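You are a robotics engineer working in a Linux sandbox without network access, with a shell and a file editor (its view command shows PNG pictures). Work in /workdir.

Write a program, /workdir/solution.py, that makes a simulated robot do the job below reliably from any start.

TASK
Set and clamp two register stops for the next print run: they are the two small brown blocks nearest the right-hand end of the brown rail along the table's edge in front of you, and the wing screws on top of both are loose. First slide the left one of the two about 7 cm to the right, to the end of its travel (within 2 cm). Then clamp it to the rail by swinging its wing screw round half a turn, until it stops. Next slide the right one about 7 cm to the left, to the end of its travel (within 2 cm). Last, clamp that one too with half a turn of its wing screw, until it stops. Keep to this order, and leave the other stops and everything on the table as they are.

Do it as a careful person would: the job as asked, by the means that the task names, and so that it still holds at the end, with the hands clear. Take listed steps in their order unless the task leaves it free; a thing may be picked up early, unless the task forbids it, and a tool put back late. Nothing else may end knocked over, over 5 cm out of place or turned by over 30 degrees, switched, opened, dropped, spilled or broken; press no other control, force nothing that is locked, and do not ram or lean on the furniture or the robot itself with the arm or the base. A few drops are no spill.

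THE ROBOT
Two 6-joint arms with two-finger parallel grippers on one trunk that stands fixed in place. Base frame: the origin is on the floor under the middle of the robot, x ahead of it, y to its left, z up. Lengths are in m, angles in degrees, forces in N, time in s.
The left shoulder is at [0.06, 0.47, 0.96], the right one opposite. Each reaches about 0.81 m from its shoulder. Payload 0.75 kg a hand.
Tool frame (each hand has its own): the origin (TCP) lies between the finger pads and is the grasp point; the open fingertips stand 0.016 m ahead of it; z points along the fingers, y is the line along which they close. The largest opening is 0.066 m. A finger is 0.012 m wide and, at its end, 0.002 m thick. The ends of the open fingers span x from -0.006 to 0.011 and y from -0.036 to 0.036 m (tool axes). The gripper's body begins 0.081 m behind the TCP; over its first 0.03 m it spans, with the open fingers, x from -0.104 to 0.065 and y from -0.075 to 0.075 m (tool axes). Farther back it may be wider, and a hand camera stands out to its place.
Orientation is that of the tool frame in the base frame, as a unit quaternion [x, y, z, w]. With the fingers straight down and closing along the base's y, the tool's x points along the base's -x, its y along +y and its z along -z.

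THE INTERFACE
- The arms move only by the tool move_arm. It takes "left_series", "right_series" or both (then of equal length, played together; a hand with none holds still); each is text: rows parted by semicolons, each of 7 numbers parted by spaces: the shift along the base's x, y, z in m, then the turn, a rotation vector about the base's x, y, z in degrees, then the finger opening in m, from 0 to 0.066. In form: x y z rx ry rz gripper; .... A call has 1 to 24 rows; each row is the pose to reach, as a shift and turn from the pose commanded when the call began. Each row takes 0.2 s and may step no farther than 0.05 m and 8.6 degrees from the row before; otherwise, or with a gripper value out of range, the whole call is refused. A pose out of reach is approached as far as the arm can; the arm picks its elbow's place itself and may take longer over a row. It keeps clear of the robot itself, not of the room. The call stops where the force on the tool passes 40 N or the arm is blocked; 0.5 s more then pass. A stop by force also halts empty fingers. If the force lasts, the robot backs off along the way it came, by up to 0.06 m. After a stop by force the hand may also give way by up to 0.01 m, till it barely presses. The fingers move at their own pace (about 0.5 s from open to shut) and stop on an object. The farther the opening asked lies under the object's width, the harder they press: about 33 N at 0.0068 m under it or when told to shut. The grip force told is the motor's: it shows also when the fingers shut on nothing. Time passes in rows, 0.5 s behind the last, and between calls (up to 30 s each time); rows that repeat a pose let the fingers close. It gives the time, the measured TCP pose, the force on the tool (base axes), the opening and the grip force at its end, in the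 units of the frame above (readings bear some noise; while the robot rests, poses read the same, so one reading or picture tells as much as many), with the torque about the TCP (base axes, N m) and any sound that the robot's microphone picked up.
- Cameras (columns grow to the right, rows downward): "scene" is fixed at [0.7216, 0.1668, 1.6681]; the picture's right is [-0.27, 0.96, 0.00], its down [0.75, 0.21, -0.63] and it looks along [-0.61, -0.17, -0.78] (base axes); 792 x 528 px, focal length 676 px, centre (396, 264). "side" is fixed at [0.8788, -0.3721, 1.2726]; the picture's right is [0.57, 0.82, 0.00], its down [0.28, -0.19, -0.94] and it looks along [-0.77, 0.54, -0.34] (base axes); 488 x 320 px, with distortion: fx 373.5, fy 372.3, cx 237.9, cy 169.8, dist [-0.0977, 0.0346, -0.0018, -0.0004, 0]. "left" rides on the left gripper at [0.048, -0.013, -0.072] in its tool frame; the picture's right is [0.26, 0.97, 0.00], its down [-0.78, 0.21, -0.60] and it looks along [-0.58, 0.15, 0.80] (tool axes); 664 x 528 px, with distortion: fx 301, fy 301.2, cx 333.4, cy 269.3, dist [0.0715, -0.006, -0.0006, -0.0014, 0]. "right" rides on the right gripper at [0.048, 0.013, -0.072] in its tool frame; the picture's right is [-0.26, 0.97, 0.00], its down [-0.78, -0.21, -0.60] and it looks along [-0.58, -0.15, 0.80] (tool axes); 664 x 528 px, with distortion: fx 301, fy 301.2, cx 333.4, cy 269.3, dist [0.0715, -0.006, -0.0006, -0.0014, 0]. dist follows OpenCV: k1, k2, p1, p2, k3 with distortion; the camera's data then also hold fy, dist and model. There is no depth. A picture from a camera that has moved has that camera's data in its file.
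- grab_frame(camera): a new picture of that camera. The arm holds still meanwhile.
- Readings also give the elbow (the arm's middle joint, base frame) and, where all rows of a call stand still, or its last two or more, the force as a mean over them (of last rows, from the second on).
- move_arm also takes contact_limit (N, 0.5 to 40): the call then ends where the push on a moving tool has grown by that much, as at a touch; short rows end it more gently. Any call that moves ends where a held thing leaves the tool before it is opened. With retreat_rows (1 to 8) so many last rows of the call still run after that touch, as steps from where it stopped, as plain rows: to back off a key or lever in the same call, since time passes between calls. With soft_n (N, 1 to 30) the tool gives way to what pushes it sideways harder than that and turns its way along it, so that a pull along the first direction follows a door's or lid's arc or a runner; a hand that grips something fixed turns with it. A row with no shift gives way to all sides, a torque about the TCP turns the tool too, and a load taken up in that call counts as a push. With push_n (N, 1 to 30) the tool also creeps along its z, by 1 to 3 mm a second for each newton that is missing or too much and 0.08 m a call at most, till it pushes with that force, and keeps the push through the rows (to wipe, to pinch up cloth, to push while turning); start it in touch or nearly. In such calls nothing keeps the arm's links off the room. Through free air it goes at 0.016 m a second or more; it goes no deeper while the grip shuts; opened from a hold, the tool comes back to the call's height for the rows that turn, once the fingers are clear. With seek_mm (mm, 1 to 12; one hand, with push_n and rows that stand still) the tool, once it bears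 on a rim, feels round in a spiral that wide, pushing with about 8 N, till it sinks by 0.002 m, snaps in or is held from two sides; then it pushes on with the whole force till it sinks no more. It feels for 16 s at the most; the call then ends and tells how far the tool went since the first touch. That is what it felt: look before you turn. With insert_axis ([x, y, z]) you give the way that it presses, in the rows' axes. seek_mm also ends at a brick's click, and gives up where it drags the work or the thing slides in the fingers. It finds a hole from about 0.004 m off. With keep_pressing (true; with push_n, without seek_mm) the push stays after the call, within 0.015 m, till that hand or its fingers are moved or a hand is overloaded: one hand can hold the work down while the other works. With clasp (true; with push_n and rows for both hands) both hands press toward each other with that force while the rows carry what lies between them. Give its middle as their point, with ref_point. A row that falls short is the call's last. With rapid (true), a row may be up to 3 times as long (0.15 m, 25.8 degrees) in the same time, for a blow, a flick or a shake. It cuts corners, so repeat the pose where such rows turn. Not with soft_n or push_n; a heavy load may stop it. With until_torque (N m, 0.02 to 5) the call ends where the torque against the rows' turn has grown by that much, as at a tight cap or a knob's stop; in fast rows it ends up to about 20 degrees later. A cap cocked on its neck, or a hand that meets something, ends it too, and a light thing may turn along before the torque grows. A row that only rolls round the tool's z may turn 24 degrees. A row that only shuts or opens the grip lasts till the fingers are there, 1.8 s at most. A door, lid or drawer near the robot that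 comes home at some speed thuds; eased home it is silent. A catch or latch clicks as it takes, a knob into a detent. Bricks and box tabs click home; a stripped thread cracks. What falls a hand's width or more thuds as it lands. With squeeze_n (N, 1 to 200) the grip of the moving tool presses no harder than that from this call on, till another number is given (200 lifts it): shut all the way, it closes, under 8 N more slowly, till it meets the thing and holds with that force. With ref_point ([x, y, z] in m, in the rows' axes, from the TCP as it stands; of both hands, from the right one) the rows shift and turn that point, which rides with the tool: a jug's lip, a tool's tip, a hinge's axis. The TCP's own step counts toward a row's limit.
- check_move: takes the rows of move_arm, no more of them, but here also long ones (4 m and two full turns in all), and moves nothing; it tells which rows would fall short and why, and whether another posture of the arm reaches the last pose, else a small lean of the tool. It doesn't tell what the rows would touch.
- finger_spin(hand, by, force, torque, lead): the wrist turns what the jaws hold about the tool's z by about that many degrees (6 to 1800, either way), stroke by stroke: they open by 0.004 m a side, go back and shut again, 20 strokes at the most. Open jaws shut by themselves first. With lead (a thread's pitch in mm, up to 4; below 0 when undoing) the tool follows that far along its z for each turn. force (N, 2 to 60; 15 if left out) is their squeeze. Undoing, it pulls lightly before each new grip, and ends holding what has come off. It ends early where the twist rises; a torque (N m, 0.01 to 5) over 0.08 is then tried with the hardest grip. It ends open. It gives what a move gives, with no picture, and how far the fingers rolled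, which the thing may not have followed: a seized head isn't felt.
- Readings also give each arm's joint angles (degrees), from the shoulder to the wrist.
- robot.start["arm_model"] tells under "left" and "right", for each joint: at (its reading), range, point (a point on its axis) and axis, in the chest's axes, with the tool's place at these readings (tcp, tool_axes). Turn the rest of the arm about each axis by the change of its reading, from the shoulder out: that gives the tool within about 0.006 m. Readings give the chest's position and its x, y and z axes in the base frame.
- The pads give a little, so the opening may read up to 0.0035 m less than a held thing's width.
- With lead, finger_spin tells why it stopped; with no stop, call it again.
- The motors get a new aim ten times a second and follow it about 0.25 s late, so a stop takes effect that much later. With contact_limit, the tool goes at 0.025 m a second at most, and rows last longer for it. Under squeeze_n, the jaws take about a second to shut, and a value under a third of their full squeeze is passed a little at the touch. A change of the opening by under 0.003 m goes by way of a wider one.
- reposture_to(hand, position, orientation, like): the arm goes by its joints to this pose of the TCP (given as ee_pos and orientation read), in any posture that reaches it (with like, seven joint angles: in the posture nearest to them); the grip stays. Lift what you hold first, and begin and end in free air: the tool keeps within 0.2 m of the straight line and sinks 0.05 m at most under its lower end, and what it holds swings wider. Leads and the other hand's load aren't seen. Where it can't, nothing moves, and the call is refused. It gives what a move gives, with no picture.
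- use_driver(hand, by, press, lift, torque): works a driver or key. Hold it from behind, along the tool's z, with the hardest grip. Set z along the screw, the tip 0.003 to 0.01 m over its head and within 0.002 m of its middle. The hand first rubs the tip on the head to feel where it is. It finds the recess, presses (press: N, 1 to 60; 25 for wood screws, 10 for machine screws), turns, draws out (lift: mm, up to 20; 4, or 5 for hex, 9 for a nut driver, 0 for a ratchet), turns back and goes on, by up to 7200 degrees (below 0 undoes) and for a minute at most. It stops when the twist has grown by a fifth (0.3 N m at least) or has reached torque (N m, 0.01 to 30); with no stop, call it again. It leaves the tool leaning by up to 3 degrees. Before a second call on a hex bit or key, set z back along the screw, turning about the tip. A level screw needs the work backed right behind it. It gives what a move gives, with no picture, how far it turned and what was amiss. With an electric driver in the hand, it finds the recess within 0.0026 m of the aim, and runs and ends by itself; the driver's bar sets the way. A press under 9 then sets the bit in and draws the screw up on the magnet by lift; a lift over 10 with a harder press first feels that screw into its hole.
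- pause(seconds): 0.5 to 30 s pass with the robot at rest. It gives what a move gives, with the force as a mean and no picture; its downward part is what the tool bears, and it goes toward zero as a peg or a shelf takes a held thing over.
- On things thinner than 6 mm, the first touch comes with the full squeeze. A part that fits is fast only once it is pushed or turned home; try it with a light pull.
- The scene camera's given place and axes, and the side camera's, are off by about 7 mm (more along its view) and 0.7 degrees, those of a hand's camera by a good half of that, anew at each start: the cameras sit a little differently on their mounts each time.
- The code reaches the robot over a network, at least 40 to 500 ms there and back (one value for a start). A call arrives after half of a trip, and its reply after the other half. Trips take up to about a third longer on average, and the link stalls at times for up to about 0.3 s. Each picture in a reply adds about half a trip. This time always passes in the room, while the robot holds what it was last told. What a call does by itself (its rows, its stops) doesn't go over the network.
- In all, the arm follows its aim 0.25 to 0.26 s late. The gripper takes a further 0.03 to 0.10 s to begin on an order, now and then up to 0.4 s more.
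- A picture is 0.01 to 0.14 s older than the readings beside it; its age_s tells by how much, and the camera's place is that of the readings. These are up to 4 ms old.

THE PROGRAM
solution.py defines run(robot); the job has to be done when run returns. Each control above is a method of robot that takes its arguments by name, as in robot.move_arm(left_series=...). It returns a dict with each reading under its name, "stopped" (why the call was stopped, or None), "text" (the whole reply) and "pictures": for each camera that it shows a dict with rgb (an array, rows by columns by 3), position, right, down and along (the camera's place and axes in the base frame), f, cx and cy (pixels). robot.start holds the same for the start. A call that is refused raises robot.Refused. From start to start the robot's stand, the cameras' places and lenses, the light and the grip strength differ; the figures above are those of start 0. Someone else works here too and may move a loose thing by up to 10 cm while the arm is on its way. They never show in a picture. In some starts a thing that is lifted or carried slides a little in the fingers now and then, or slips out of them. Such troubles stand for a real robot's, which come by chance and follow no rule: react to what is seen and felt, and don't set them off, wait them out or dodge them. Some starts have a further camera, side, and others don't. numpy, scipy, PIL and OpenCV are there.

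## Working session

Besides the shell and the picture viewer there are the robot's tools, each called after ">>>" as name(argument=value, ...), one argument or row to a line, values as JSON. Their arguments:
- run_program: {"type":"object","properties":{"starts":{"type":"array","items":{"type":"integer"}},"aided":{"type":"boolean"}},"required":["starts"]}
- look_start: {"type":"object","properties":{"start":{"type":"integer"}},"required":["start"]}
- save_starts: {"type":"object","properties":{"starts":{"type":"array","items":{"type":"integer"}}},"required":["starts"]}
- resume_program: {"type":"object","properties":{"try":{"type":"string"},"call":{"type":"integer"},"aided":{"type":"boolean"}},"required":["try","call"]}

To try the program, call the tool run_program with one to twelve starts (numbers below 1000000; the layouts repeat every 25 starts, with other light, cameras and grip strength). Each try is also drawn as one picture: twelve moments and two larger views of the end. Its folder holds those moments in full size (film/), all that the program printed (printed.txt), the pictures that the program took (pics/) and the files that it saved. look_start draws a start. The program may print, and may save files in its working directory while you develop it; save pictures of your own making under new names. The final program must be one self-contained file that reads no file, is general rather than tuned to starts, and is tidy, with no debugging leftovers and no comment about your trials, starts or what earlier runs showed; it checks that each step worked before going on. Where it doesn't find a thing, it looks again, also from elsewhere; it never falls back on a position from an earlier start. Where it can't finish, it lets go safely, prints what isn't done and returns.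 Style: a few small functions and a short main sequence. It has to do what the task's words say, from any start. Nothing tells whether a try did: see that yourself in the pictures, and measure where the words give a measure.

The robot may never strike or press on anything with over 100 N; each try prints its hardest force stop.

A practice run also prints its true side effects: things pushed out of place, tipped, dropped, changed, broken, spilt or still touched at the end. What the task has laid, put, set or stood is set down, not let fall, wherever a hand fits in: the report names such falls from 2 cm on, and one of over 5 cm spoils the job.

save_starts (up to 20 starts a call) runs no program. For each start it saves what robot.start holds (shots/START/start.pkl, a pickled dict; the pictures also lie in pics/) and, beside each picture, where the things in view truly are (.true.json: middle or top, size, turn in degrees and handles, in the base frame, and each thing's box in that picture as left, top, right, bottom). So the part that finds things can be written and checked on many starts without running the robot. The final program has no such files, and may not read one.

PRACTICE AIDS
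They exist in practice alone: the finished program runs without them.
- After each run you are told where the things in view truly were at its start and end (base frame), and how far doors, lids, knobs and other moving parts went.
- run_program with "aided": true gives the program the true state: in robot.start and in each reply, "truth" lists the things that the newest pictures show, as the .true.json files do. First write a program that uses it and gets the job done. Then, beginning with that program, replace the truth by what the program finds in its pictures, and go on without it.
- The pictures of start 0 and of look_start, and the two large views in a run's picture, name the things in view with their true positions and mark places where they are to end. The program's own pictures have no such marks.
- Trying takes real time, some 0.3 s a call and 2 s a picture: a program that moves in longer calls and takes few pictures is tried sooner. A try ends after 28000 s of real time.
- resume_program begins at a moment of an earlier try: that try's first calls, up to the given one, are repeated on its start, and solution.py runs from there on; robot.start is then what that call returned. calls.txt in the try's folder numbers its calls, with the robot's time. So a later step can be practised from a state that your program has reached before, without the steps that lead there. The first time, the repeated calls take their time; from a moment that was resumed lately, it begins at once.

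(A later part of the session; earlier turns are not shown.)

```bash
cd /workdir; cat > t1.py <<'E'
import pickle,json,numpy as np,glob
for i in range(40):
    s=pickle.load(open(f'shots/{i}/start.pkl','rb'))
    T={}
    for f in glob.glob(f'shots/{i}/pics/*.true.json'):
        for t in json.load(open(f))['things']: T[t['name']]=t
    print(i,'L',s['left_ee_pos'],'R',s['right_ee_pos'],'chest',s['chest position'], s['chest axes'][0],list(s['pictures']), s['pictures']['scene']['position'],s['pictures']['scene']['f'],s['pictures']['scene']['rgb'].shape)
    for n,t in T.items():
        if 'stop' in n or 'screw' in n: print('    ',n,t['centre'],t['axis'],t['now'],t['shut_open'])
E
python3 t1.py
```

```text
0 L [0.3782, 0.3136, 1.1029] R [0.2874, -0.0391, 1.101] chest [0.0001, -0.0002, 0.96] [1.0, -0.0002, 0.0] ['scene', 'right', 'left', 'side'] [0.7216 0.1668 1.6681] 675.9 (528, 792, 3)
     third near register stop [0.343, 0.32, 0.843] [0.0, -1.0, 0.0] -0.03 [-0.04, 0.04]
     third near wing screw [0.338, 0.32, 0.875] [0.0, 0.0, 1.0] 180.0 [0.0, 180.0]
     fourth near register stop [0.343, -0.18, 0.843] [0.0, -1.0, 0.0] 0.03 [-0.04, 0.04]
     fourth near wing screw [0.338, -0.18, 0.875] [0.0, 0.0, 1.0] 180.0 [0.0, 180.0]
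1 L [0.3026, 0.1852, 1.1025] R [0.2742, -0.0951, 1.1017] chest [0.0001, -0.0001, 0.9599] [1.0, -0.0002, 0.0] ['scene', 'right', 'left', 'side'] [ 0.499 -0.587  1.479] 540.6 (528, 792, 3)
     third near register stop [0.343, 0.27, 0.843] [0.0, -1.0, 0.0] -0.03 [-0.04, 0.04]
     third near wing screw [0.338, 0.27, 0.875] [0.0, 0.0, 1.0] 180.0 [0.0, 180.0]
     fourth near register stop [0.343, -0.23, 0.843] [0.0, -1.0, 0.0] 0.03 [-0.04, 0.04]
     fourth near wing screw [0.338, -0.23, 0.875] [0.0, 0.0, 1.0] 180.0 [0.0, 180.0]
2 L [0.2581, 0.1328, 1.1024] R [0.2692, -0.1079, 1.1023] chest [-0.0002, 0.0001, 0.96] [1.0, 0.0, 0.0] ['scene', 'right', 'left', 'side'] [0.519  0.4476 1.6572] 519.3 (528, 792, 3)
     third near register stop [0.393, 0.27, 0.843] [0.0, -1.0, 0.0] -0.03 [-0.04, 0.04]
     third near wing screw [0.388, 0.27, 0.875] [0.0, 0.0, 1.0] 180.0 [0.0, 180.0]
     fourth near register stop [0.393, -0.23, 0.843] [0.0, -1.0, 0.0] 0.03 [-0.04, 0.04]
     fourth near wing screw [0.388, -0.23, 0.875] [0.0, 0.0, 1.0] 180.0 [0.0, 180.0]
3 L [0.292, 0.201, 1.1027] R [0.2876, -0.0384, 1.1012] chest [0.0001, 0.0, 0.9602] [1.0, -0.0002, 0.0] ['scene', 'right', 'left', 'side'] [ 0.8263 -0.6257  1.7626] 725.3 (528, 792, 3)
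     third near register stop [0.343, 0.32, 0.843] [0.0, -1.0, 0.0] -0.03 [-0.04, 0.04]
     third near wing screw [0.338, 0.32, 0.875] [0.0, 0.0, 1.0] 180.0 [0.0, 180.0]
     fourth near register stop [0.343, -0.18, 0.843] [0.0, -1.0, 0.0] 0.03 [-0.04, 0.04]
     fourth near wing screw [0.338, -0.18, 0.875] [0.0, 0.0, 1.0] 180.0 [0.0, 180.0]
4 L [0.2592, 0.1311, 1.1021] R [0.2724, -0.0989, 1.1017] chest [0.0001, -0.0, 0.9601] [1.0, 0.0, 0.0] ['scene', 'right', 'left', 'side'] [0.785  0.294  1.5193] 660.6 (528, 792, 3)
     third near register stop [0.343, 0.27, 0.843] [0.0, -1.0, 0.0] -0.03 [-0.04, 0.04]
     third near wing screw [0.338, 0.27, 0.875] [0.0, 0.0, 1.0] 180.0 [0.0, 180.0]
     fourth near register stop [0.343, -0.23, 0.843] [0.0, -1.0, 0.0] 0.03 [-0.04, 0.04]
     fourth near wing screw [0.338, -0.23, 0.875] [0.0, 0.0, 1.0] 180.0 [0.0, 180.0]
5 L [0.3968, 0.4705, 1.0991] R [0.389, -0.3936, 1.1034] chest [-0.0001, -0.0, 0.96] [1.0, -0.0002, 0.0] ['scene', 'right', 'left', 'side'] [0.8214 0.2915 1.8059] 636.9 (528, 792, 3)
     third near register stop [0.443, 0.07, 0.843] [0.0, -1.0, 0.0] -0.03 [-0.04, 0.04]
     third near wing screw [0.438, 0.07, 0.875] [0.0, 0.0, 1.0] 180.0 [0.0, 180.0]
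     fourth near register stop [0.442, -0.43, 0.843] [0.0, -1.0, 0.0] 0.03 [-0.04, 0.04]
     fourth near wing screw [0.438, -0.43, 0.875] [0.0, 0.0, 1.0] 180.0 [0.0, 180.0]
     second near wing screw [0.438, 0.497, 0.875] [0.0, 0.0, 1.0] 0.0 [0.0, 180.0]
     second near register stop [0.443, 0.497, 0.843] [0.0, -1.0, 0.0] 0.0 [-0.04, 0.04]
6 L [0.3095, 0.1738, 1.1026] R [0.2861, -0.0481, 1.1016] chest [0.0, -0.0002, 0.9601] [1.0, 0.0, 0.0] ['scene', 'right', 'left', 'side'] [ 1.0528 -0.3676  1.7287] 725.3 (528, 792, 3)
     third near register stop [0.343, 0.32, 0.843] [0.0, -1.0, 0.0] -0.03 [-0.04, 0.04]
     third near wing screw [0.338, 0.32, 0.875] [0.0, 0.0, 1.0] 180.0 [0.0, 180.0]
     fourth near register stop [0.343, -0.18, 0.843] [0.0, -1.0, 0.0] 0.03 [-0.04, 0.04]
     fourth near wing screw [0.338, -0.18, 0.875] [0.0, 0.0, 1.0] 180.0 [0.0, 180.0]
7 L [0.3046, 0.1818, 1.1025] R [0.274, -0.0958, 1.1019] chest [0.0001, 0.0001, 0.9599] [1.0, 0.0, 0.0] ['scene', 'right', 'left', 'side'] [ 0.8151 -0.3468  1.4186] 626.2 (528, 792, 3)
     third near register stop [0.343, 0.27, 0.843] [0.0, -1.0, 0.0] -0.03 [-0.04, 0.04]
     third near wing screw [0.338, 0.27, 0.875] [0.0, 0.0, 1.0] 180.0 [0.0, 180.0]
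     fourth near register stop [0.343, -0.23, 0.843] [0.0, -1.0, 0.0] 0.03 [-0.04, 0.04]
     fourth near wing screw [0.338, -0.23, 0.875] [0.0, 0.0, 1.0] 180.0 [0.0, 180.0]
8 L [0.3002, 0.4698, 1.1447] R [0.366, -0.4447, 1.1475] chest [-0.0001, -0.0001, 0.9599] [1.0, 0.0, 0.0] ['scene', 'right', 'left', 'side'] [1.1487 0.0957 1.4991] 579.7 (528, 792, 3)
     third near register stop [0.443, 0.07, 0.843] [0.0, -1.0, 0.0] -0.03 [-0.04, 0.04]
     third near wing screw [0.438, 0.07, 0.875] [0.0, 0.0, 1.0] 180.0 [0.0, 180.0]
     fourth near register stop [0.443, -0.43, 0.843] [0.0, -1.0, 0.0] 0.03 [-0.04, 0.04]
     fourth near wing screw [0.438, -0.43, 0.875] [0.0, 0.0, 1.0] 180.0 [0.0, 180.0]
     second near wing screw [0.438, 0.497, 0.875] [0.0, 0.0, 1.0] 0.0 [0.0, 180.0]
     second near register stop [0.443, 0.497, 0.843] [0.0, -1.0, 0.0] 0.0 [-0.04, 0.04]
9 L [0.3099, 0.1725, 1.1278] R [0.2618, -0.1251, 1.1023] chest [0.0001, 0.0, 0.96] [1.0, -0.0002, 0.0] ['scene', 'right', 'left', 'side'] [0.8183 0.4056 1.9328] 725.3 (528, 792, 3)
     third near register stop [0.343, 0.27, 0.843] [0.0, -1.0, 0.0] -0.03 [-0.04, 0.04]
     third near wing screw [0.338, 0.27, 0.875] [0.0, 0.0, 1.0] 180.0 [0.0, 180.0]
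     fourth near register stop [0.343, -0.23, 0.843] [0.0, -1.0, 0.0] 0.03 [-0.04, 0.04]
     fourth near wing screw [0.338, -0.23, 0.875] [0.0, 0.0, 1.0] 180.0 [0.0, 180.0]
10 L [0.3969, 0.4698, 1.0993] R [0.3357, -0.3384, 1.1035] chest [-0.0001, 0.0, 0.9599] [1.0, -0.0002, 0.0] ['scene', 'right', 'left', 'side'] [ 1.0154 -0.0555  1.6904] 562.7 (528, 792, 3)
     third near register stop [0.443, 0.07, 0.843] [0.0, -1.0, 0.0] -0.03 [-0.04, 0.04]
     third near wing screw [0.438, 0.07, 0.875] [0.0, 0.0, 1.0] 180.0 [0.0, 180.0]
     fourth near register stop [0.442, -0.43, 0.843] [0.0, -1.0, 0.0] 0.03 [-0.04, 0.04]
     fourth near wing screw [0.438, -0.43, 0.875] [0.0, 0.0, 1.0] 180.0 [0.0, 180.0]
     second near wing screw [0.438, 0.497, 0.875] [0.0, 0.0, 1.0] 0.0 [0.0, 180.0]
     second near register stop [0.443, 0.497, 0.843] [0.0, -1.0, 0.0] 0.0 [-0.04, 0.04]
11 L [0.3172, 0.1592, 1.1022] R [0.2801, -0.0757, 1.1011] chest [0.0001, -0.0001, 0.9599] [1.0, 0.0, 0.0] ['scene', 'right', 'left', 'side'] [-0.1801  0.4468  1.6058] 725.3 (528, 792, 3)
     third near register stop [0.243, 0.27, 0.843] [0.0, -1.0, 0.0] -0.03 [-0.04, 0.04]
     third near wing screw [0.238, 0.27, 0.875] [0.0, 0.0, 1.0] 180.0 [0.0, 180.0]
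     fourth near register stop [0.243, -0.23, 0.843] [0.0, -1.0, 0.0] 0.03 [-0.04, 0.04]
     fourth near wing screw [0.238, -0.23, 0.875] [0.0, 0.0, 1.0] 180.0 [0.0, 180.0]
12 L [0.261, 0.1269, 1.1023] R [0.2728, -0.0979, 1.1016] chest [0.0002, -0.0001, 0.96] [1.0, -0.0002, 0.0] ['scene', 'right', 'left', 'side'] [0.6128 0.4643 1.5959] 560.7 (528, 792, 3)
     third near register stop [0.393, 0.27, 0.843] [0.0, -1.0, 0.0] -0.03 [-0.04, 0.04]
     third near wing screw [0.388, 0.27, 0.875] [0.0, 0.0, 1.0] 180.0 [0.0, 180.0]
     fourth near register stop [0.393, -0.23, 0.843] [0.0, -1.0, 0.0] 0.03 [-0.04, 0.04]
     fourth near wing screw [0.388, -0.23, 0.875] [0.0, 0.0, 1.0] 180.0 [0.0, 180.0]
13 L [0.315, 0.1632, 1.1022] R [0.2807, -0.074, 1.1013] chest [-0.0002, 0.0002, 0.9599] [1.0, -0.0002, 0.0] ['scene', 'right', 'left', 'side'] [ 0.8144 -0.1887  1.5237] 645.0 (528, 792, 3)
     third near register stop [0.343, 0.27, 0.843] [0.0, -1.0, 0.0] -0.03 [-0.04, 0.04]
     third near wing screw [0.338, 0.27, 0.875] [0.0, 0.0, 1.0] 180.0 [0.0, 180.0]
     fourth near register stop [0.343, -0.23, 0.843] [0.0, -1.0, 0.0] 0.03 [-0.04, 0.04]
     fourth near wing screw [0.338, -0.23, 0.875] [0.0, 0.0, 1.0] 180.0 [0.0, 180.0]
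14 L [0.3965, 0.4695, 1.0975] R [0.3307, -0.3542, 1.1033] chest [-0.0, 0.0001, 0.9601] [1.0, 0.0, 0.0] ['scene', 'right', 'left', 'side'] [0.8376 0.5787 1.6173] 707.2 (528, 792, 3)
     third near register stop [0.443, 0.07, 0.843] [0.0, -1.0, 0.0] -0.03 [-0.04, 0.04]
     third near wing screw [0.438, 0.07, 0.875] [0.0, 0.0, 1.0] 180.0 [0.0, 180.0]
     fourth near register stop [0.443, -0.43, 0.843] [0.0, -1.0, 0.0] 0.03 [-0.04, 0.04]
     fourth near wing screw [0.438, -0.43, 0.875] [0.0, 0.0, 1.0] 180.0 [0.0, 180.0]
     second near wing screw [0.438, 0.497, 0.875] [0.0, 0.0, 1.0] 0.0 [0.0, 180.0]
     second near register stop [0.443, 0.497, 0.843] [0.0, -1.0, 0.0] 0.0 [-0.04, 0.04]
15 L [0.2591, 0.1309, 1.1025] R [0.2622, -0.1242, 1.1411] chest [0.0001, 0.0001, 0.96] [1.0, -0.0002, 0.0] ['scene', 'right', 'left', 'side'] [0.6899 0.2882 1.6173] 575.7 (528, 792, 3)
     third near register stop [0.343, 0.27, 0.843] [0.0, -1.0, 0.0] -0.03 [-0.04, 0.04]
     third near wing screw [0.338, 0.27, 0.875] [0.0, 0.0, 1.0] 180.0 [0.0, 180.0]
     fourth near register stop [0.343, -0.23, 0.843] [0.0, -1.0, 0.0] 0.03 [-0.04, 0.04]
     fourth near wing screw [0.338, -0.23, 0.875] [0.0, 0.0, 1.0] 180.0 [0.0, 180.0]
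16 L [0.271, 0.1049, 1.1019] R [0.2722, -0.1012, 1.102] chest [-0.0001, 0.0001, 0.9599] [1.0, -0.0002, 0.0] ['scene', 'right', 'left', 'side'] [0.788  0.3636 1.5265] 622.1 (528, 792, 3)
     third near register stop [0.393, 0.27, 0.843] [0.0, -1.0, 0.0] -0.03 [-0.04, 0.04]
     third near wing screw [0.388, 0.27, 0.875] [0.0, 0.0, 1.0] 180.0 [0.0, 180.0]
     fourth near register stop [0.393, -0.23, 0.843] [0.0, -1.0, 0.0] 0.03 [-0.04, 0.04]
     fourth near wing screw [0.388, -0.23, 0.875] [0.0, 0.0, 1.0] 180.0 [0.0, 180.0]
17 L [0.261, 0.1274, 1.1024] R [0.2784, -0.0823, 1.1015] chest [0.0002, -0.0, 0.9599] [1.0, -0.0002, 0.0] ['scene', 'right', 'left', 'side'] [ 0.8313 -0.5933  1.7127] 725.3 (528, 792, 3)
     third near register stop [0.243, 0.27, 0.843] [0.0, -1.0, 0.0] -0.03 [-0.04, 0.04]
     third near wing screw [0.238, 0.27, 0.875] [0.0, 0.0, 1.0] 180.0 [0.0, 180.0]
     fourth near register stop [0.243, -0.23, 0.843] [0.0, -1.0, 0.0] 0.03 [-0.04, 0.04]
     fourth near wing screw [0.238, -0.23, 0.875] [0.0, 0.0, 1.0] 180.0 [0.0, 180.0]
18 L [0.3001, 0.4704, 1.1579] R [0.3072, -0.2847, 1.1632] chest [-0.0002, 0.0002, 0.9601] [1.0, 0.0, 0.0] ['scene', 'right', 'left', 'side'] [ 0.8952 -0.0206  1.6302] 555.5 (528, 792, 3)
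     third near register stop [0.293, 0.12, 0.843] [0.0, -1.0, 0.0] -0.03 [-0.04, 0.04]
     third near wing screw [0.288, 0.12, 0.875] [0.0, 0.0, 1.0] 180.0 [0.0, 180.0]
     fourth near register stop [0.293, -0.38, 0.843] [0.0, -1.0, 0.0] 0.03 [-0.04, 0.04]
     fourth near wing screw [0.288, -0.38, 0.875] [0.0, 0.0, 1.0] 180.0 [0.0, 180.0]
     second near wing screw [0.288, 0.547, 0.875] [0.0, 0.0, 1.0] 0.0 [0.0, 180.0]
     second near register stop [0.293, 0.547, 0.843] [0.0, -1.0, 0.0] 0.0 [-0.04, 0.04]
19 L [0.3059, 0.1783, 1.1031] R [0.2676, -0.1117, 1.1026] chest [-0.0, -0.0001, 0.96] [1.0, -0.0002, 0.0] ['scene', 'right', 'left', 'side'] [0.71   0.6843 1.8262] 725.3 (528, 792, 3)
     third near register stop [0.343, 0.27, 0.843] [0.0, -1.0, 0.0] -0.03 [-0.04, 0.04]
     third near wing screw [0.338, 0.27, 0.875] [0.0, 0.0, 1.0] 180.0 [0.0, 180.0]
     fourth near register stop [0.343, -0.23, 0.843] [0.0, -1.0, 0.0] 0.03 [-0.04, 0.04]
     fourth near wing screw [0.338, -0.23, 0.875] [0.0, 0.0, 1.0] 180.0 [0.0, 180.0]
20 L [0.3967, 0.4698, 1.1] R [0.3606, -0.3662, 1.1031] chest [0.0, 0.0001, 0.9601] [1.0, -0.0002, 0.0] ['scene', 'right', 'left', 'side'] [1.0031 0.4029 1.5865] 636.2 (528, 792, 3)
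     third near register stop [0.443, 0.07, 0.843] [0.0, -1.0, 0.0] -0.03 [-0.04, 0.04]
     third near wing screw [0.438, 0.07, 0.875] [0.0, 0.0, 1.0] 180.0 [0.0, 180.0]
     fourth near register stop [0.442, -0.43, 0.843] [0.0, -1.0, 0.0] 0.03 [-0.04, 0.04]
     fourth near wing screw [0.438, -0.43, 0.875] [0.0, 0.0, 1.0] 180.0 [0.0, 180.0]
     second near wing screw [0.438, 0.497, 0.875] [0.0, 0.0, 1.0] 0.0 [0.0, 180.0]
     second near register stop [0.443, 0.497, 0.843] [0.0, -1.0, 0.0] 0.0 [-0.04, 0.04]
21 L [0.3001, 0.4703, 1.1583] R [0.2706, -0.3195, 1.1861] chest [-0.0, 0.0001, 0.9601] [1.0, -0.0002, 0.0] ['scene', 'right', 'left', 'side'] [1.2303 0.3125 1.7173] 725.3 (528, 792, 3)
     third near register stop [0.293, 0.12, 0.843] [0.0, -1.0, 0.0] -0.03 [-0.04, 0.04]
     third near wing screw [0.288, 0.12, 0.875] [0.0, 0.0, 1.0] 180.0 [0.0, 180.0]
     fourth near register stop [0.292, -0.38, 0.843] [0.0, -1.0, 0.0] 0.03 [-0.04, 0.04]
     fourth near wing screw [0.288, -0.38, 0.875] [0.0, 0.0, 1.0] 180.0 [0.0, 180.0]
     second near wing screw [0.288, 0.547, 0.875] [0.0, 0.0, 1.0] 0.0 [0.0, 180.0]
     second near register stop [0.293, 0.547, 0.843] [0.0, -1.0, 0.0] 0.0 [-0.04, 0.04]
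22 L [0.3966, 0.4707, 1.0998] R [0.3148, -0.419, 1.104] chest [-0.0002, -0.0001, 0.9601] [1.0, 0.0, 0.0] ['scene', 'right', 'left', 'side'] [0.9308 0.2964 1.5733] 616.8 (528, 792, 3)
     third near register stop [0.293, 0.12, 0.843] [0.0, -1.0, 0.0] -0.03 [-0.04, 0.04]
     third near wing screw [0.288, 0.12, 0.875] [0.0, 0.0, 1.0] 180.0 [0.0, 180.0]
     fourth near register stop [0.293, -0.38, 0.843] [0.0, -1.0, 0.0] 0.03 [-0.04, 0.04]
     fourth near wing screw [0.288, -0.38, 0.875] [0.0, 0.0, 1.0] 180.0 [0.0, 180.0]
     second near register stop [0.293, 0.547, 0.843] [0.0, -1.0, 0.0] 0.0 [-0.04, 0.04]
23 L [0.2997, 0.4707, 1.1417] R [0.3404, -0.3732, 1.1454] chest [0.0001, -0.0001, 0.96] [1.0, 0.0, 0.0] ['scene', 'right', 'left', 'side'] [-0.4747 -0.3836  1.5033] 725.3 (528, 792, 3)
     third near register stop [0.293, 0.12, 0.843] [0.0, -1.0, 0.0] -0.03 [-0.04, 0.04]
     third near wing screw [0.288, 0.12, 0.875] [0.0, 0.0, 1.0] 180.0 [0.0, 180.0]
     fourth near register stop [0.293, -0.38, 0.843] [0.0, -1.0, 0.0] 0.03 [-0.04, 0.04]
     fourth near wing screw [0.288, -0.38, 0.875] [0.0, 0.0, 1.0] 180.0 [0.0, 180.0]
     second near wing screw [0.288, 0.547, 0.875] [0.0, 0.0, 1.0] 0.0 [0.0, 180.0]
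     second near register stop [0.293, 0.547, 0.843] [0.0, -1.0, 0.0] 0.0 [-0.04, 0.04]
24 L [0.3972, 0.4703, 1.137] R [0.3438, -0.4143, 1.1416] chest [0.0001, -0.0, 0.9601] [1.0, 0.0, 0.0] ['scene', 'right', 'left', 'side'] [-0.3412 -0.3833  1.6409] 713.4 (528, 792, 3)
     third near register stop [0.293, 0.12, 0.843] [0.0, -1.0, 0.0] -0.03 [-0.04, 0.04]
     third near wing screw [0.288, 0.12, 0.875] [0.0, 0.0, 1.0] 180.0 [0.0, 180.0]
     fourth near register stop [0.293, -0.38, 0.843] [0.0, -1.0, 0.0] 0.03 [-0.04, 0.04]
     fourth near wing screw [0.288, -0.38, 0.875] [0.0, 0.0, 1.0] 180.0 [0.0, 180.0]
     second near wing screw [0.288, 0.547, 0.875] [0.0, 0.0, 1.0] 0.0 [0.0, 180.0]
     second near register stop [0.293, 0.547, 0.843] [0.0, -1.0, 0.0] 0.0 [-0.04, 0.04]
25 L [0.3105, 0.1717, 1.1278] R [0.2872, -0.0401, 1.1009] chest [-0.0001, -0.0001, 0.96] [1.0, -0.0002, 0.0] ['scene', 'right', 'left', 'side'] [0.7798 0.0783 1.6207] 725.3 (528, 792, 3)
     third near register stop [0.343, 0.32, 0.843] [0.0, -1.0, 0.0] -0.03 [-0.04, 0.04]
     third near wing screw [0.338, 0.32, 0.875] [0.0, 0.0, 1.0] 180.0 [0.0, 180.0]
     fourth near register stop [0.343, -0.18, 0.843] [0.0, -1.0, 0.0] 0.03 [-0.04, 0.04]
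     fourth near wing screw [0.338, -0.18, 0.875] [0.0, 0.0, 1.0] 180.0 [0.0, 180.0]
26 L [0.2689, 0.1104, 1.1016] R [0.2669, -0.1133, 1.1025] chest [0.0, 0.0, 0.96] [1.0, -0.0002, 0.0] ['scene', 'right', 'left', 'side'] [0.893  0.0691 1.4526] 725.3 (528, 792, 3)
     third near register stop [0.343, 0.27, 0.843] [0.0, -1.0, 0.0] -0.03 [-0.04, 0.04]
     third near wing screw [0.338, 0.27, 0.875] [0.0, 0.0, 1.0] 180.0 [0.0, 180.0]
     fourth near register stop [0.343, -0.23, 0.843] [0.0, -1.0, 0.0] 0.03 [-0.04, 0.04]
     fourth near wing screw [0.338, -0.23, 0.875] [0.0, 0.0, 1.0] 180.0 [0.0, 180.0]
27 L [0.3021, 0.1853, 1.1026] R [0.2796, -0.0762, 1.1019] chest [-0.0001, 0.0, 0.9599] [1.0, 0.0, 0.0] ['scene', 'right', 'left', 'side'] [ 0.6944 -0.3937  1.5718] 553.7 (528, 792, 3)
     third near register stop [0.393, 0.27, 0.843] [0.0, -1.0, 0.0] -0.03 [-0.04, 0.04]
     third near wing screw [0.388, 0.27, 0.875] [0.0, 0.0, 1.0] 180.0 [0.0, 180.0]
     fourth near register stop [0.393, -0.23, 0.843] [0.0, -1.0, 0.0] 0.03 [-0.04, 0.04]
     fourth near wing screw [0.388, -0.23, 0.875] [0.0, 0.0, 1.0] 180.0 [0.0, 180.0]
28 L [0.3066, 0.1784, 1.1025] R [0.2855, -0.0505, 1.1014] chest [-0.0002, 0.0, 0.96] [1.0, 0.0, 0.0] ['scene', 'right', 'left', 'side'] [ 0.7661 -0.196   1.5834] 648.2 (528, 792, 3)
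     third near register stop [0.343, 0.32, 0.843] [0.0, -1.0, 0.0] -0.03 [-0.04, 0.04]
     third near wing screw [0.338, 0.32, 0.875] [0.0, 0.0, 1.0] 180.0 [0.0, 180.0]
     fourth near register stop [0.343, -0.18, 0.843] [0.0, -1.0, 0.0] 0.03 [-0.04, 0.04]
     fourth near wing screw [0.338, -0.18, 0.875] [0.0, 0.0, 1.0] 180.0 [0.0, 180.0]
29 L [0.3104, 0.171, 1.1022] R [0.268, -0.1101, 1.1017] chest [0.0, -0.0001, 0.9601] [1.0, -0.0002, 0.0] ['scene', 'right', 'left', 'side'] [ 0.7025 -0.2383  1.618 ] 588.8 (528, 792, 3)
     third near register stop [0.343, 0.27, 0.843] [0.0, -1.0, 0.0] -0.03 [-0.04, 0.04]
     third near wing screw [0.338, 0.27, 0.875] [0.0, 0.0, 1.0] 180.0 [0.0, 180.0]
     fourth near register stop [0.343, -0.23, 0.843] [0.0, -1.0, 0.0] 0.03 [-0.04, 0.04]
     fourth near wing screw [0.338, -0.23, 0.875] [0.0, 0.0, 1.0] 180.0 [0.0, 180.0]
30 L [0.2893, 0.0279, 1.1008] R [0.3038, -0.3601, 1.104] chest [-0.0002, -0.0, 0.96] [1.0, 0.0, 0.0] ['scene', 'right', 'left', 'side'] [0.8597 0.1824 1.5803] 661.5 (528, 792, 3)
     third near register stop [0.443, 0.07, 0.843] [0.0, -1.0, 0.0] -0.03 [-0.04, 0.04]
     third near wing screw [0.438, 0.07, 0.875] [0.0, 0.0, 1.0] 180.0 [0.0, 180.0]
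     fourth near register stop [0.443, -0.43, 0.843] [0.0, -1.0, 0.0] 0.03 [-0.04, 0.04]
     fourth near wing screw [0.438, -0.43, 0.875] [0.0, 0.0, 1.0] 180.0 [0.0, 180.0]
31 L [0.3067, 0.1785, 1.1022] R [0.2844, -0.0573, 1.1018] chest [0.0002, -0.0001, 0.9601] [1.0, 0.0, 0.0] ['scene', 'right', 'left', 'side'] [0.6968 0.3867 1.5948] 625.6 (528, 792, 3)
     third near register stop [0.343, 0.32, 0.843] [0.0, -1.0, 0.0] -0.03 [-0.04, 0.04]
     third near wing screw [0.338, 0.32, 0.875] [0.0, 0.0, 1.0] 180.0 [0.0, 180.0]
     fourth near register stop [0.343, -0.18, 0.843] [0.0, -1.0, 0.0] 0.03 [-0.04, 0.04]
     fourth near wing screw [0.338, -0.18, 0.875] [0.0, 0.0, 1.0] 180.0 [0.0, 180.0]
32 L [0.308, 0.1762, 1.1023] R [0.2683, -0.1113, 1.1021] chest [0.0, 0.0001, 0.9599] [1.0, -0.0002, 0.0] ['scene', 'right', 'left', 'side'] [ 0.6076 -0.5284  1.4716] 553.3 (528, 792, 3)
     third near register stop [0.343, 0.27, 0.843] [0.0, -1.0, 0.0] -0.03 [-0.04, 0.04]
     third near wing screw [0.338, 0.27, 0.875] [0.0, 0.0, 1.0] 180.0 [0.0, 180.0]
     fourth near register stop [0.343, -0.23, 0.843] [0.0, -1.0, 0.0] 0.03 [-0.04, 0.04]
     fourth near wing screw [0.338, -0.23, 0.875] [0.0, 0.0, 1.0] 180.0 [0.0, 180.0]
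33 L [0.397, 0.4697, 1.1] R [0.384, -0.3247, 1.1038] chest [-0.0, 0.0001, 0.9601] [1.0, -0.0002, 0.0] ['scene', 'right', 'left', 'side'] [0.9992 0.4865 1.5236] 669.9 (528, 792, 3)
     third near register stop [0.443, 0.07, 0.843] [0.0, -1.0, 0.0] -0.03 [-0.04, 0.04]
     third near wing screw [0.438, 0.07, 0.875] [0.0, 0.0, 1.0] 180.0 [0.0, 180.0]
     fourth near register stop [0.442, -0.43, 0.843] [0.0, -1.0, 0.0] 0.03 [-0.04, 0.04]
     fourth near wing screw [0.438, -0.43, 0.875] [0.0, 0.0, 1.0] 180.0 [0.0, 180.0]
     second near wing screw [0.438, 0.497, 0.875] [0.0, 0.0, 1.0] 0.0 [0.0, 180.0]
     second near register stop [0.443, 0.497, 0.843] [0.0, -1.0, 0.0] 0.0 [-0.04, 0.04]
34 L [0.3049, 0.1812, 1.1403] R [0.2803, -0.0752, 1.1018] chest [0.0001, 0.0, 0.9599] [1.0, 0.0, 0.0] ['scene', 'right', 'left', 'side'] [0.6229 0.571  1.4333] 554.6 (528, 792, 3)
     third near register stop [0.343, 0.27, 0.843] [0.0, -1.0, 0.0] -0.03 [-0.04, 0.04]
     third near wing screw [0.338, 0.27, 0.875] [0.0, 0.0, 1.0] 180.0 [0.0, 180.0]
     fourth near register stop [0.343, -0.23, 0.843] [0.0, -1.0, 0.0] 0.03 [-0.04, 0.04]
     fourth near wing screw [0.338, -0.23, 0.875] [0.0, 0.0, 1.0] 180.0 [0.0, 180.0]
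35 L [0.3966, 0.4699, 1.0991] R [0.337, -0.386, 1.1035] chest [0.0, -0.0001, 0.9598] [1.0, -0.0002, 0.0] ['scene', 'right', 'left', 'side'] [0.6338 0.5866 1.7389] 725.3 (528, 792, 3)
     third near register stop [0.443, 0.07, 0.843] [0.0, -1.0, 0.0] -0.03 [-0.04, 0.04]
     third near wing screw [0.438, 0.07, 0.875] [0.0, 0.0, 1.0] 180.0 [0.0, 180.0]
     fourth near register stop [0.442, -0.43, 0.843] [0.0, -1.0, 0.0] 0.03 [-0.04, 0.04]
     fourth near wing screw [0.438, -0.43, 0.875] [0.0, 0.0, 1.0] 180.0 [0.0, 180.0]
     second near wing screw [0.438, 0.497, 0.875] [0.0, 0.0, 1.0] 0.0 [0.0, 180.0]
     second near register stop [0.443, 0.497, 0.843] [0.0, -1.0, 0.0] 0.0 [-0.04, 0.04]
36 L [0.2687, 0.1101, 1.102] R [0.2699, -0.1062, 1.1018] chest [0.0001, 0.0, 0.9601] [1.0, 0.0, 0.0] ['scene', 'right', 'left', 'side'] [0.6312 0.3156 1.5732] 588.3 (528, 792, 3)
     third near register stop [0.243, 0.27, 0.843] [0.0, -1.0, 0.0] -0.03 [-0.04, 0.04]
     third near wing screw [0.238, 0.27, 0.875] [0.0, 0.0, 1.0] 180.0 [0.0, 180.0]
     fourth near register stop [0.243, -0.23, 0.843] [0.0, -1.0, 0.0] 0.03 [-0.04, 0.04]
     fourth near wing screw [0.238, -0.23, 0.875] [0.0, 0.0, 1.0] 180.0 [0.0, 180.0]
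37 L [0.2632, 0.1219, 1.1025] R [0.2651, -0.1172, 1.1022] chest [0.0001, -0.0001, 0.9598] [1.0, -0.0002, 0.0] ['scene', 'right', 'left', 'side'] [ 1.1372 -0.2488  1.7345] 725.3 (528, 792, 3)
     third near register stop [0.393, 0.27, 0.843] [0.0, -1.0, 0.0] -0.03 [-0.04, 0.04]
     third near wing screw [0.388, 0.27, 0.875] [0.0, 0.0, 1.0] 180.0 [0.0, 180.0]
     fourth near register stop [0.393, -0.23, 0.843] [0.0, -1.0, 0.0] 0.03 [-0.04, 0.04]
     fourth near wing screw [0.388, -0.23, 0.875] [0.0, 0.0, 1.0] 180.0 [0.0, 180.0]
38 L [0.2668, 0.1147, 1.1023] R [0.2721, -0.1007, 1.1019] chest [-0.0001, 0.0001, 0.96] [1.0, -0.0002, 0.0] ['scene', 'right', 'left', 'side'] [ 0.6562 -0.4747  1.4883] 563.7 (528, 792, 3)
     third near register stop [0.343, 0.27, 0.843] [0.0, -1.0, 0.0] -0.03 [-0.04, 0.04]
     third near wing screw [0.338, 0.27, 0.875] [0.0, 0.0, 1.0] 180.0 [0.0, 180.0]
     fourth near register stop [0.343, -0.23, 0.843] [0.0, -1.0, 0.0] 0.03 [-0.04, 0.04]
     fourth near wing screw [0.338, -0.23, 0.875] [0.0, 0.0, 1.0] 180.0 [0.0, 180.0]
39 L [0.3966, 0.4695, 1.0974] R [0.3702, -0.3631, 1.1027] chest [0.0, -0.0, 0.9601] [1.0, -0.0002, 0.0] ['scene', 'right', 'left', 'side'] [ 0.8501 -0.1304  1.8216] 574.0 (528, 792, 3)
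     third near register stop [0.443, 0.07, 0.843] [0.0, -1.0, 0.0] -0.03 [-0.04, 0.04]
     third near wing screw [0.438, 0.07, 0.875] [0.0, 0.0, 1.0] 180.0 [0.0, 180.0]
     fourth near register stop [0.442, -0.43, 0.843] [0.0, -1.0, 0.0] 0.03 [-0.04, 0.04]
     fourth near wing screw [0.438, -0.43, 0.875] [0.0, 0.0, 1.0] 180.0 [0.0, 180.0]
     second near wing screw [0.438, 0.497, 0.875] [0.0, 0.0, 1.0] 0.0 [0.0, 180.0]
     second near register stop [0.443, 0.497, 0.843] [0.0, -1.0, 0.0] 0.0 [-0.04, 0.04]
```

```bash
cd /workdir; cat > t2.py <<'E'
import pickle,json,numpy as np,glob,cv2
def sheet(ids,cam,name,cols=3,sc=0.8):
    ims=[]
    for i in ids:
        s=pickle.load(open(f'shots/{i}/start.pkl','rb'))
        im=s['pictures'][cam]['rgb'][:,:,::-1].copy()
        im=cv2.resize(im,None,fx=sc,fy=sc,interpolation=cv2.INTER_AREA)
        cv2.putText(im,str(i),(5,25),0,0.8,(0,255,255),2)
        ims.append(im)
    rows=[np.hstack(ims[k:k+cols]) for k in range(0,len(ims),cols)]
    cv2.imwrite(name,np.vstack(rows))
sheet([1,2,3,5,8,11,17,18,23],'scene','sheet_scene.png',3,0.75)
sheet([1,2,3,5,8,11,17,18,23],'right','sheet_right.png',3,0.8)
E
python3 t2.py
```

```text
(no output)
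```

View /workdir/sheet_scene.png

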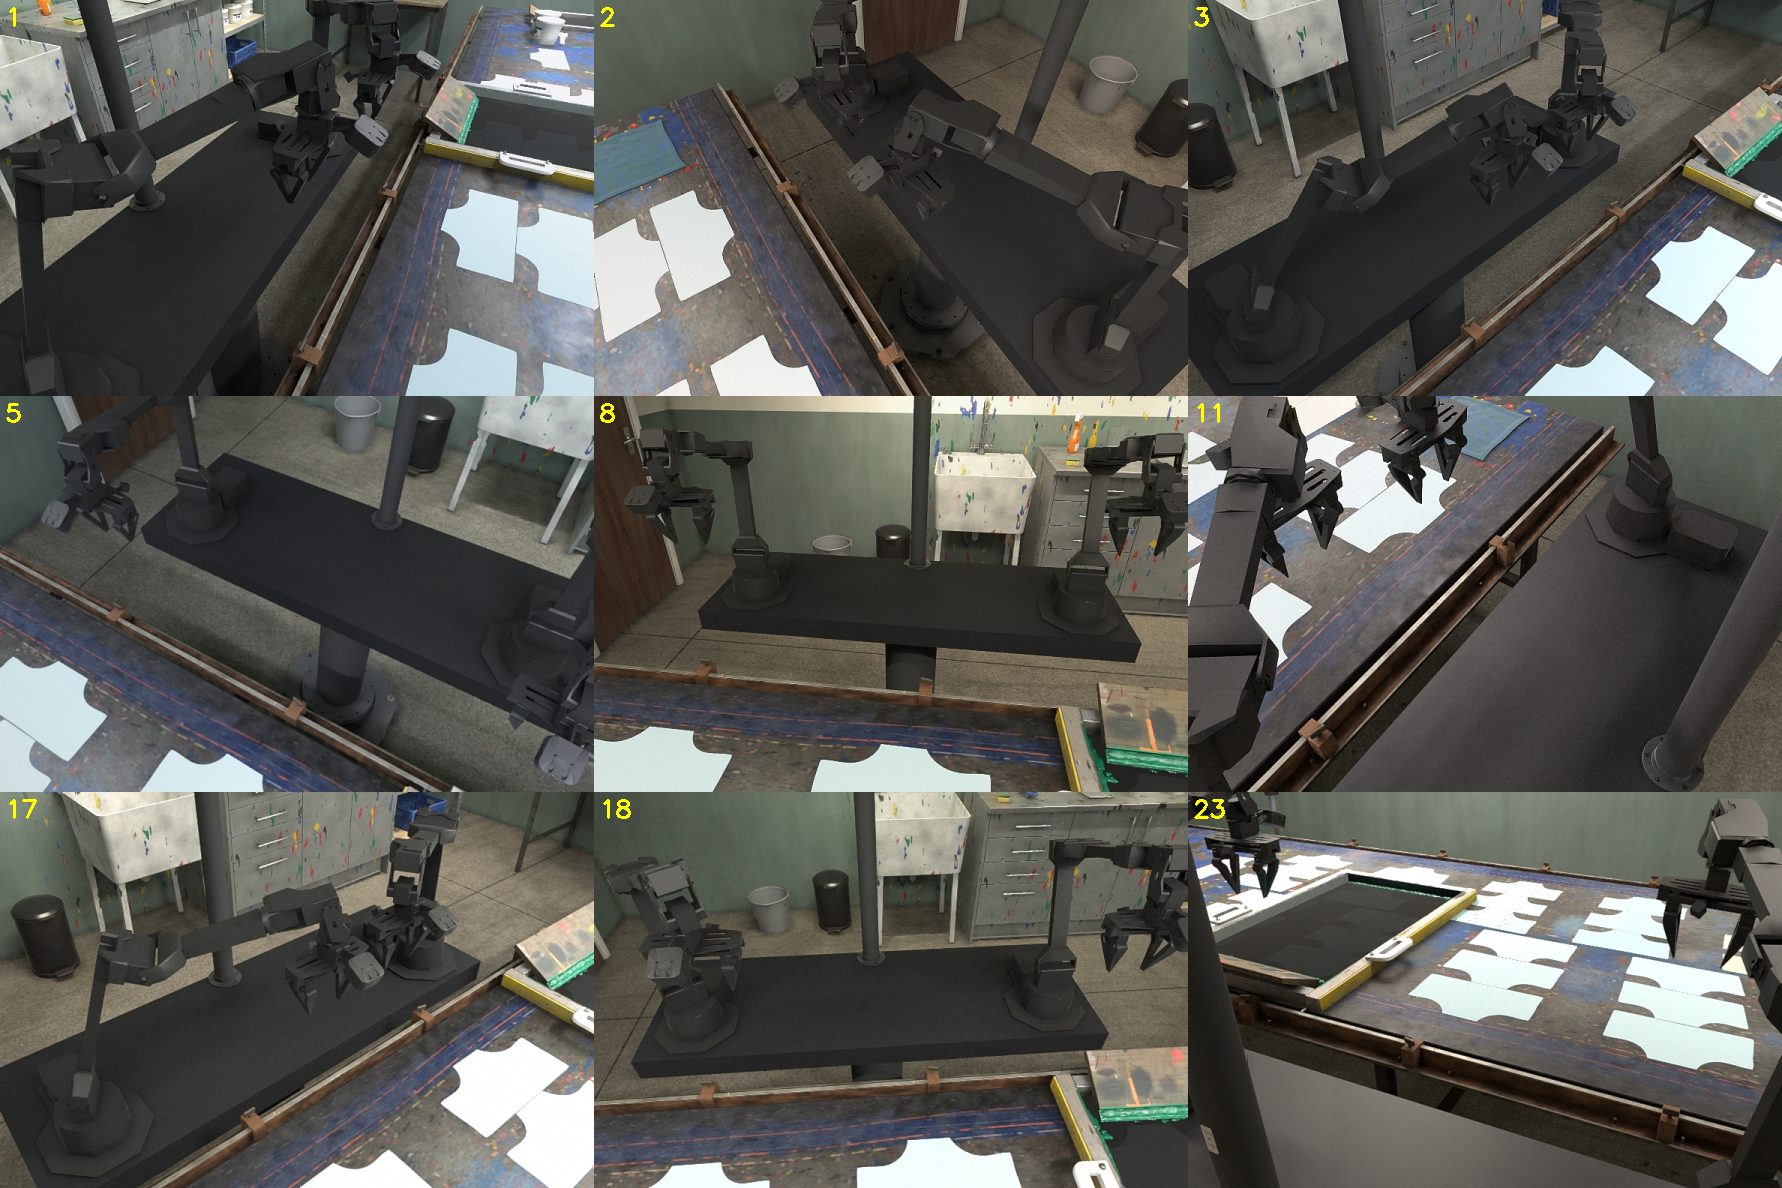

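View /workdir/sheet_right.png

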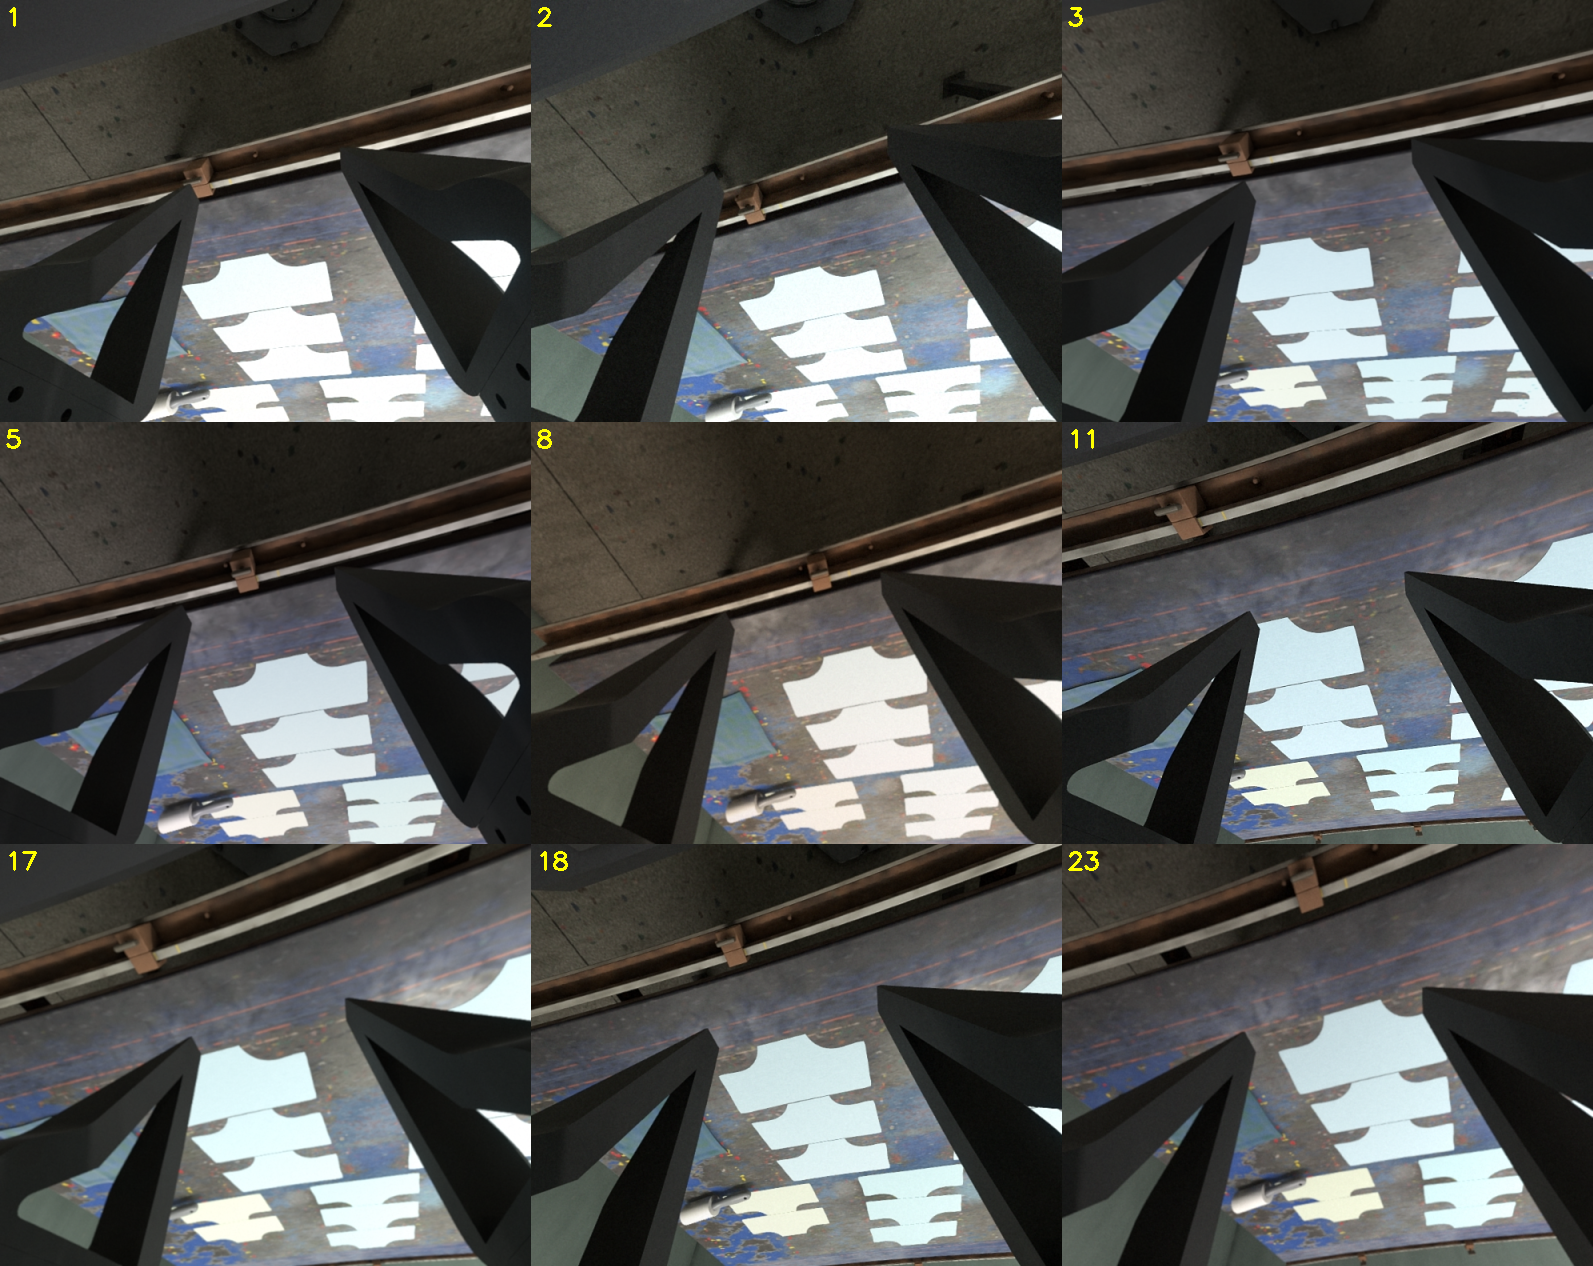

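```bash
cd /workdir; cat > t3.py <<'E'
import pickle,json,numpy as np,glob,cv2
ims=[]
for i in [0,1,2,5,8,11,17,23]:
    s=pickle.load(open(f'shots/{i}/start.pkl','rb'))
    row=[]
    for cam,nm in [('scene','third'),('scene','fourth'),('right','fourth'),('left','third'),('side','third'),('side','fourth')]:
        T={t['name']:t for t in json.load(open(f'shots/{i}/pics/000_{cam}.true.json'))['things']}
        t=T.get(nm+' near register stop')
        im=np.zeros((240,240,3),np.uint8)
        if t and 'box' in t:
            b=t['box'];cx=(b[0]+b[2])//2;cy=(b[1]+b[3])//2
            I=cv2.copyMakeBorder(s['pictures'][cam]['rgb'][:,:,::-1],50,50,50,50,cv2.BORDER_CONSTANT)
            im=cv2.resize(I[cy+10:cy+90,cx+10:cx+90],(240,240),interpolation=cv2.INTER_CUBIC)
        cv2.putText(im,f'{i} {cam} {nm}',(5,15),0,0.5,(0,255,255),1)
        row.append(im)
    ims.append(np.hstack(row))
cv2.imwrite('zoom.png',np.vstack(ims))
E
python3 t3.py
```

```text
(no output)
```

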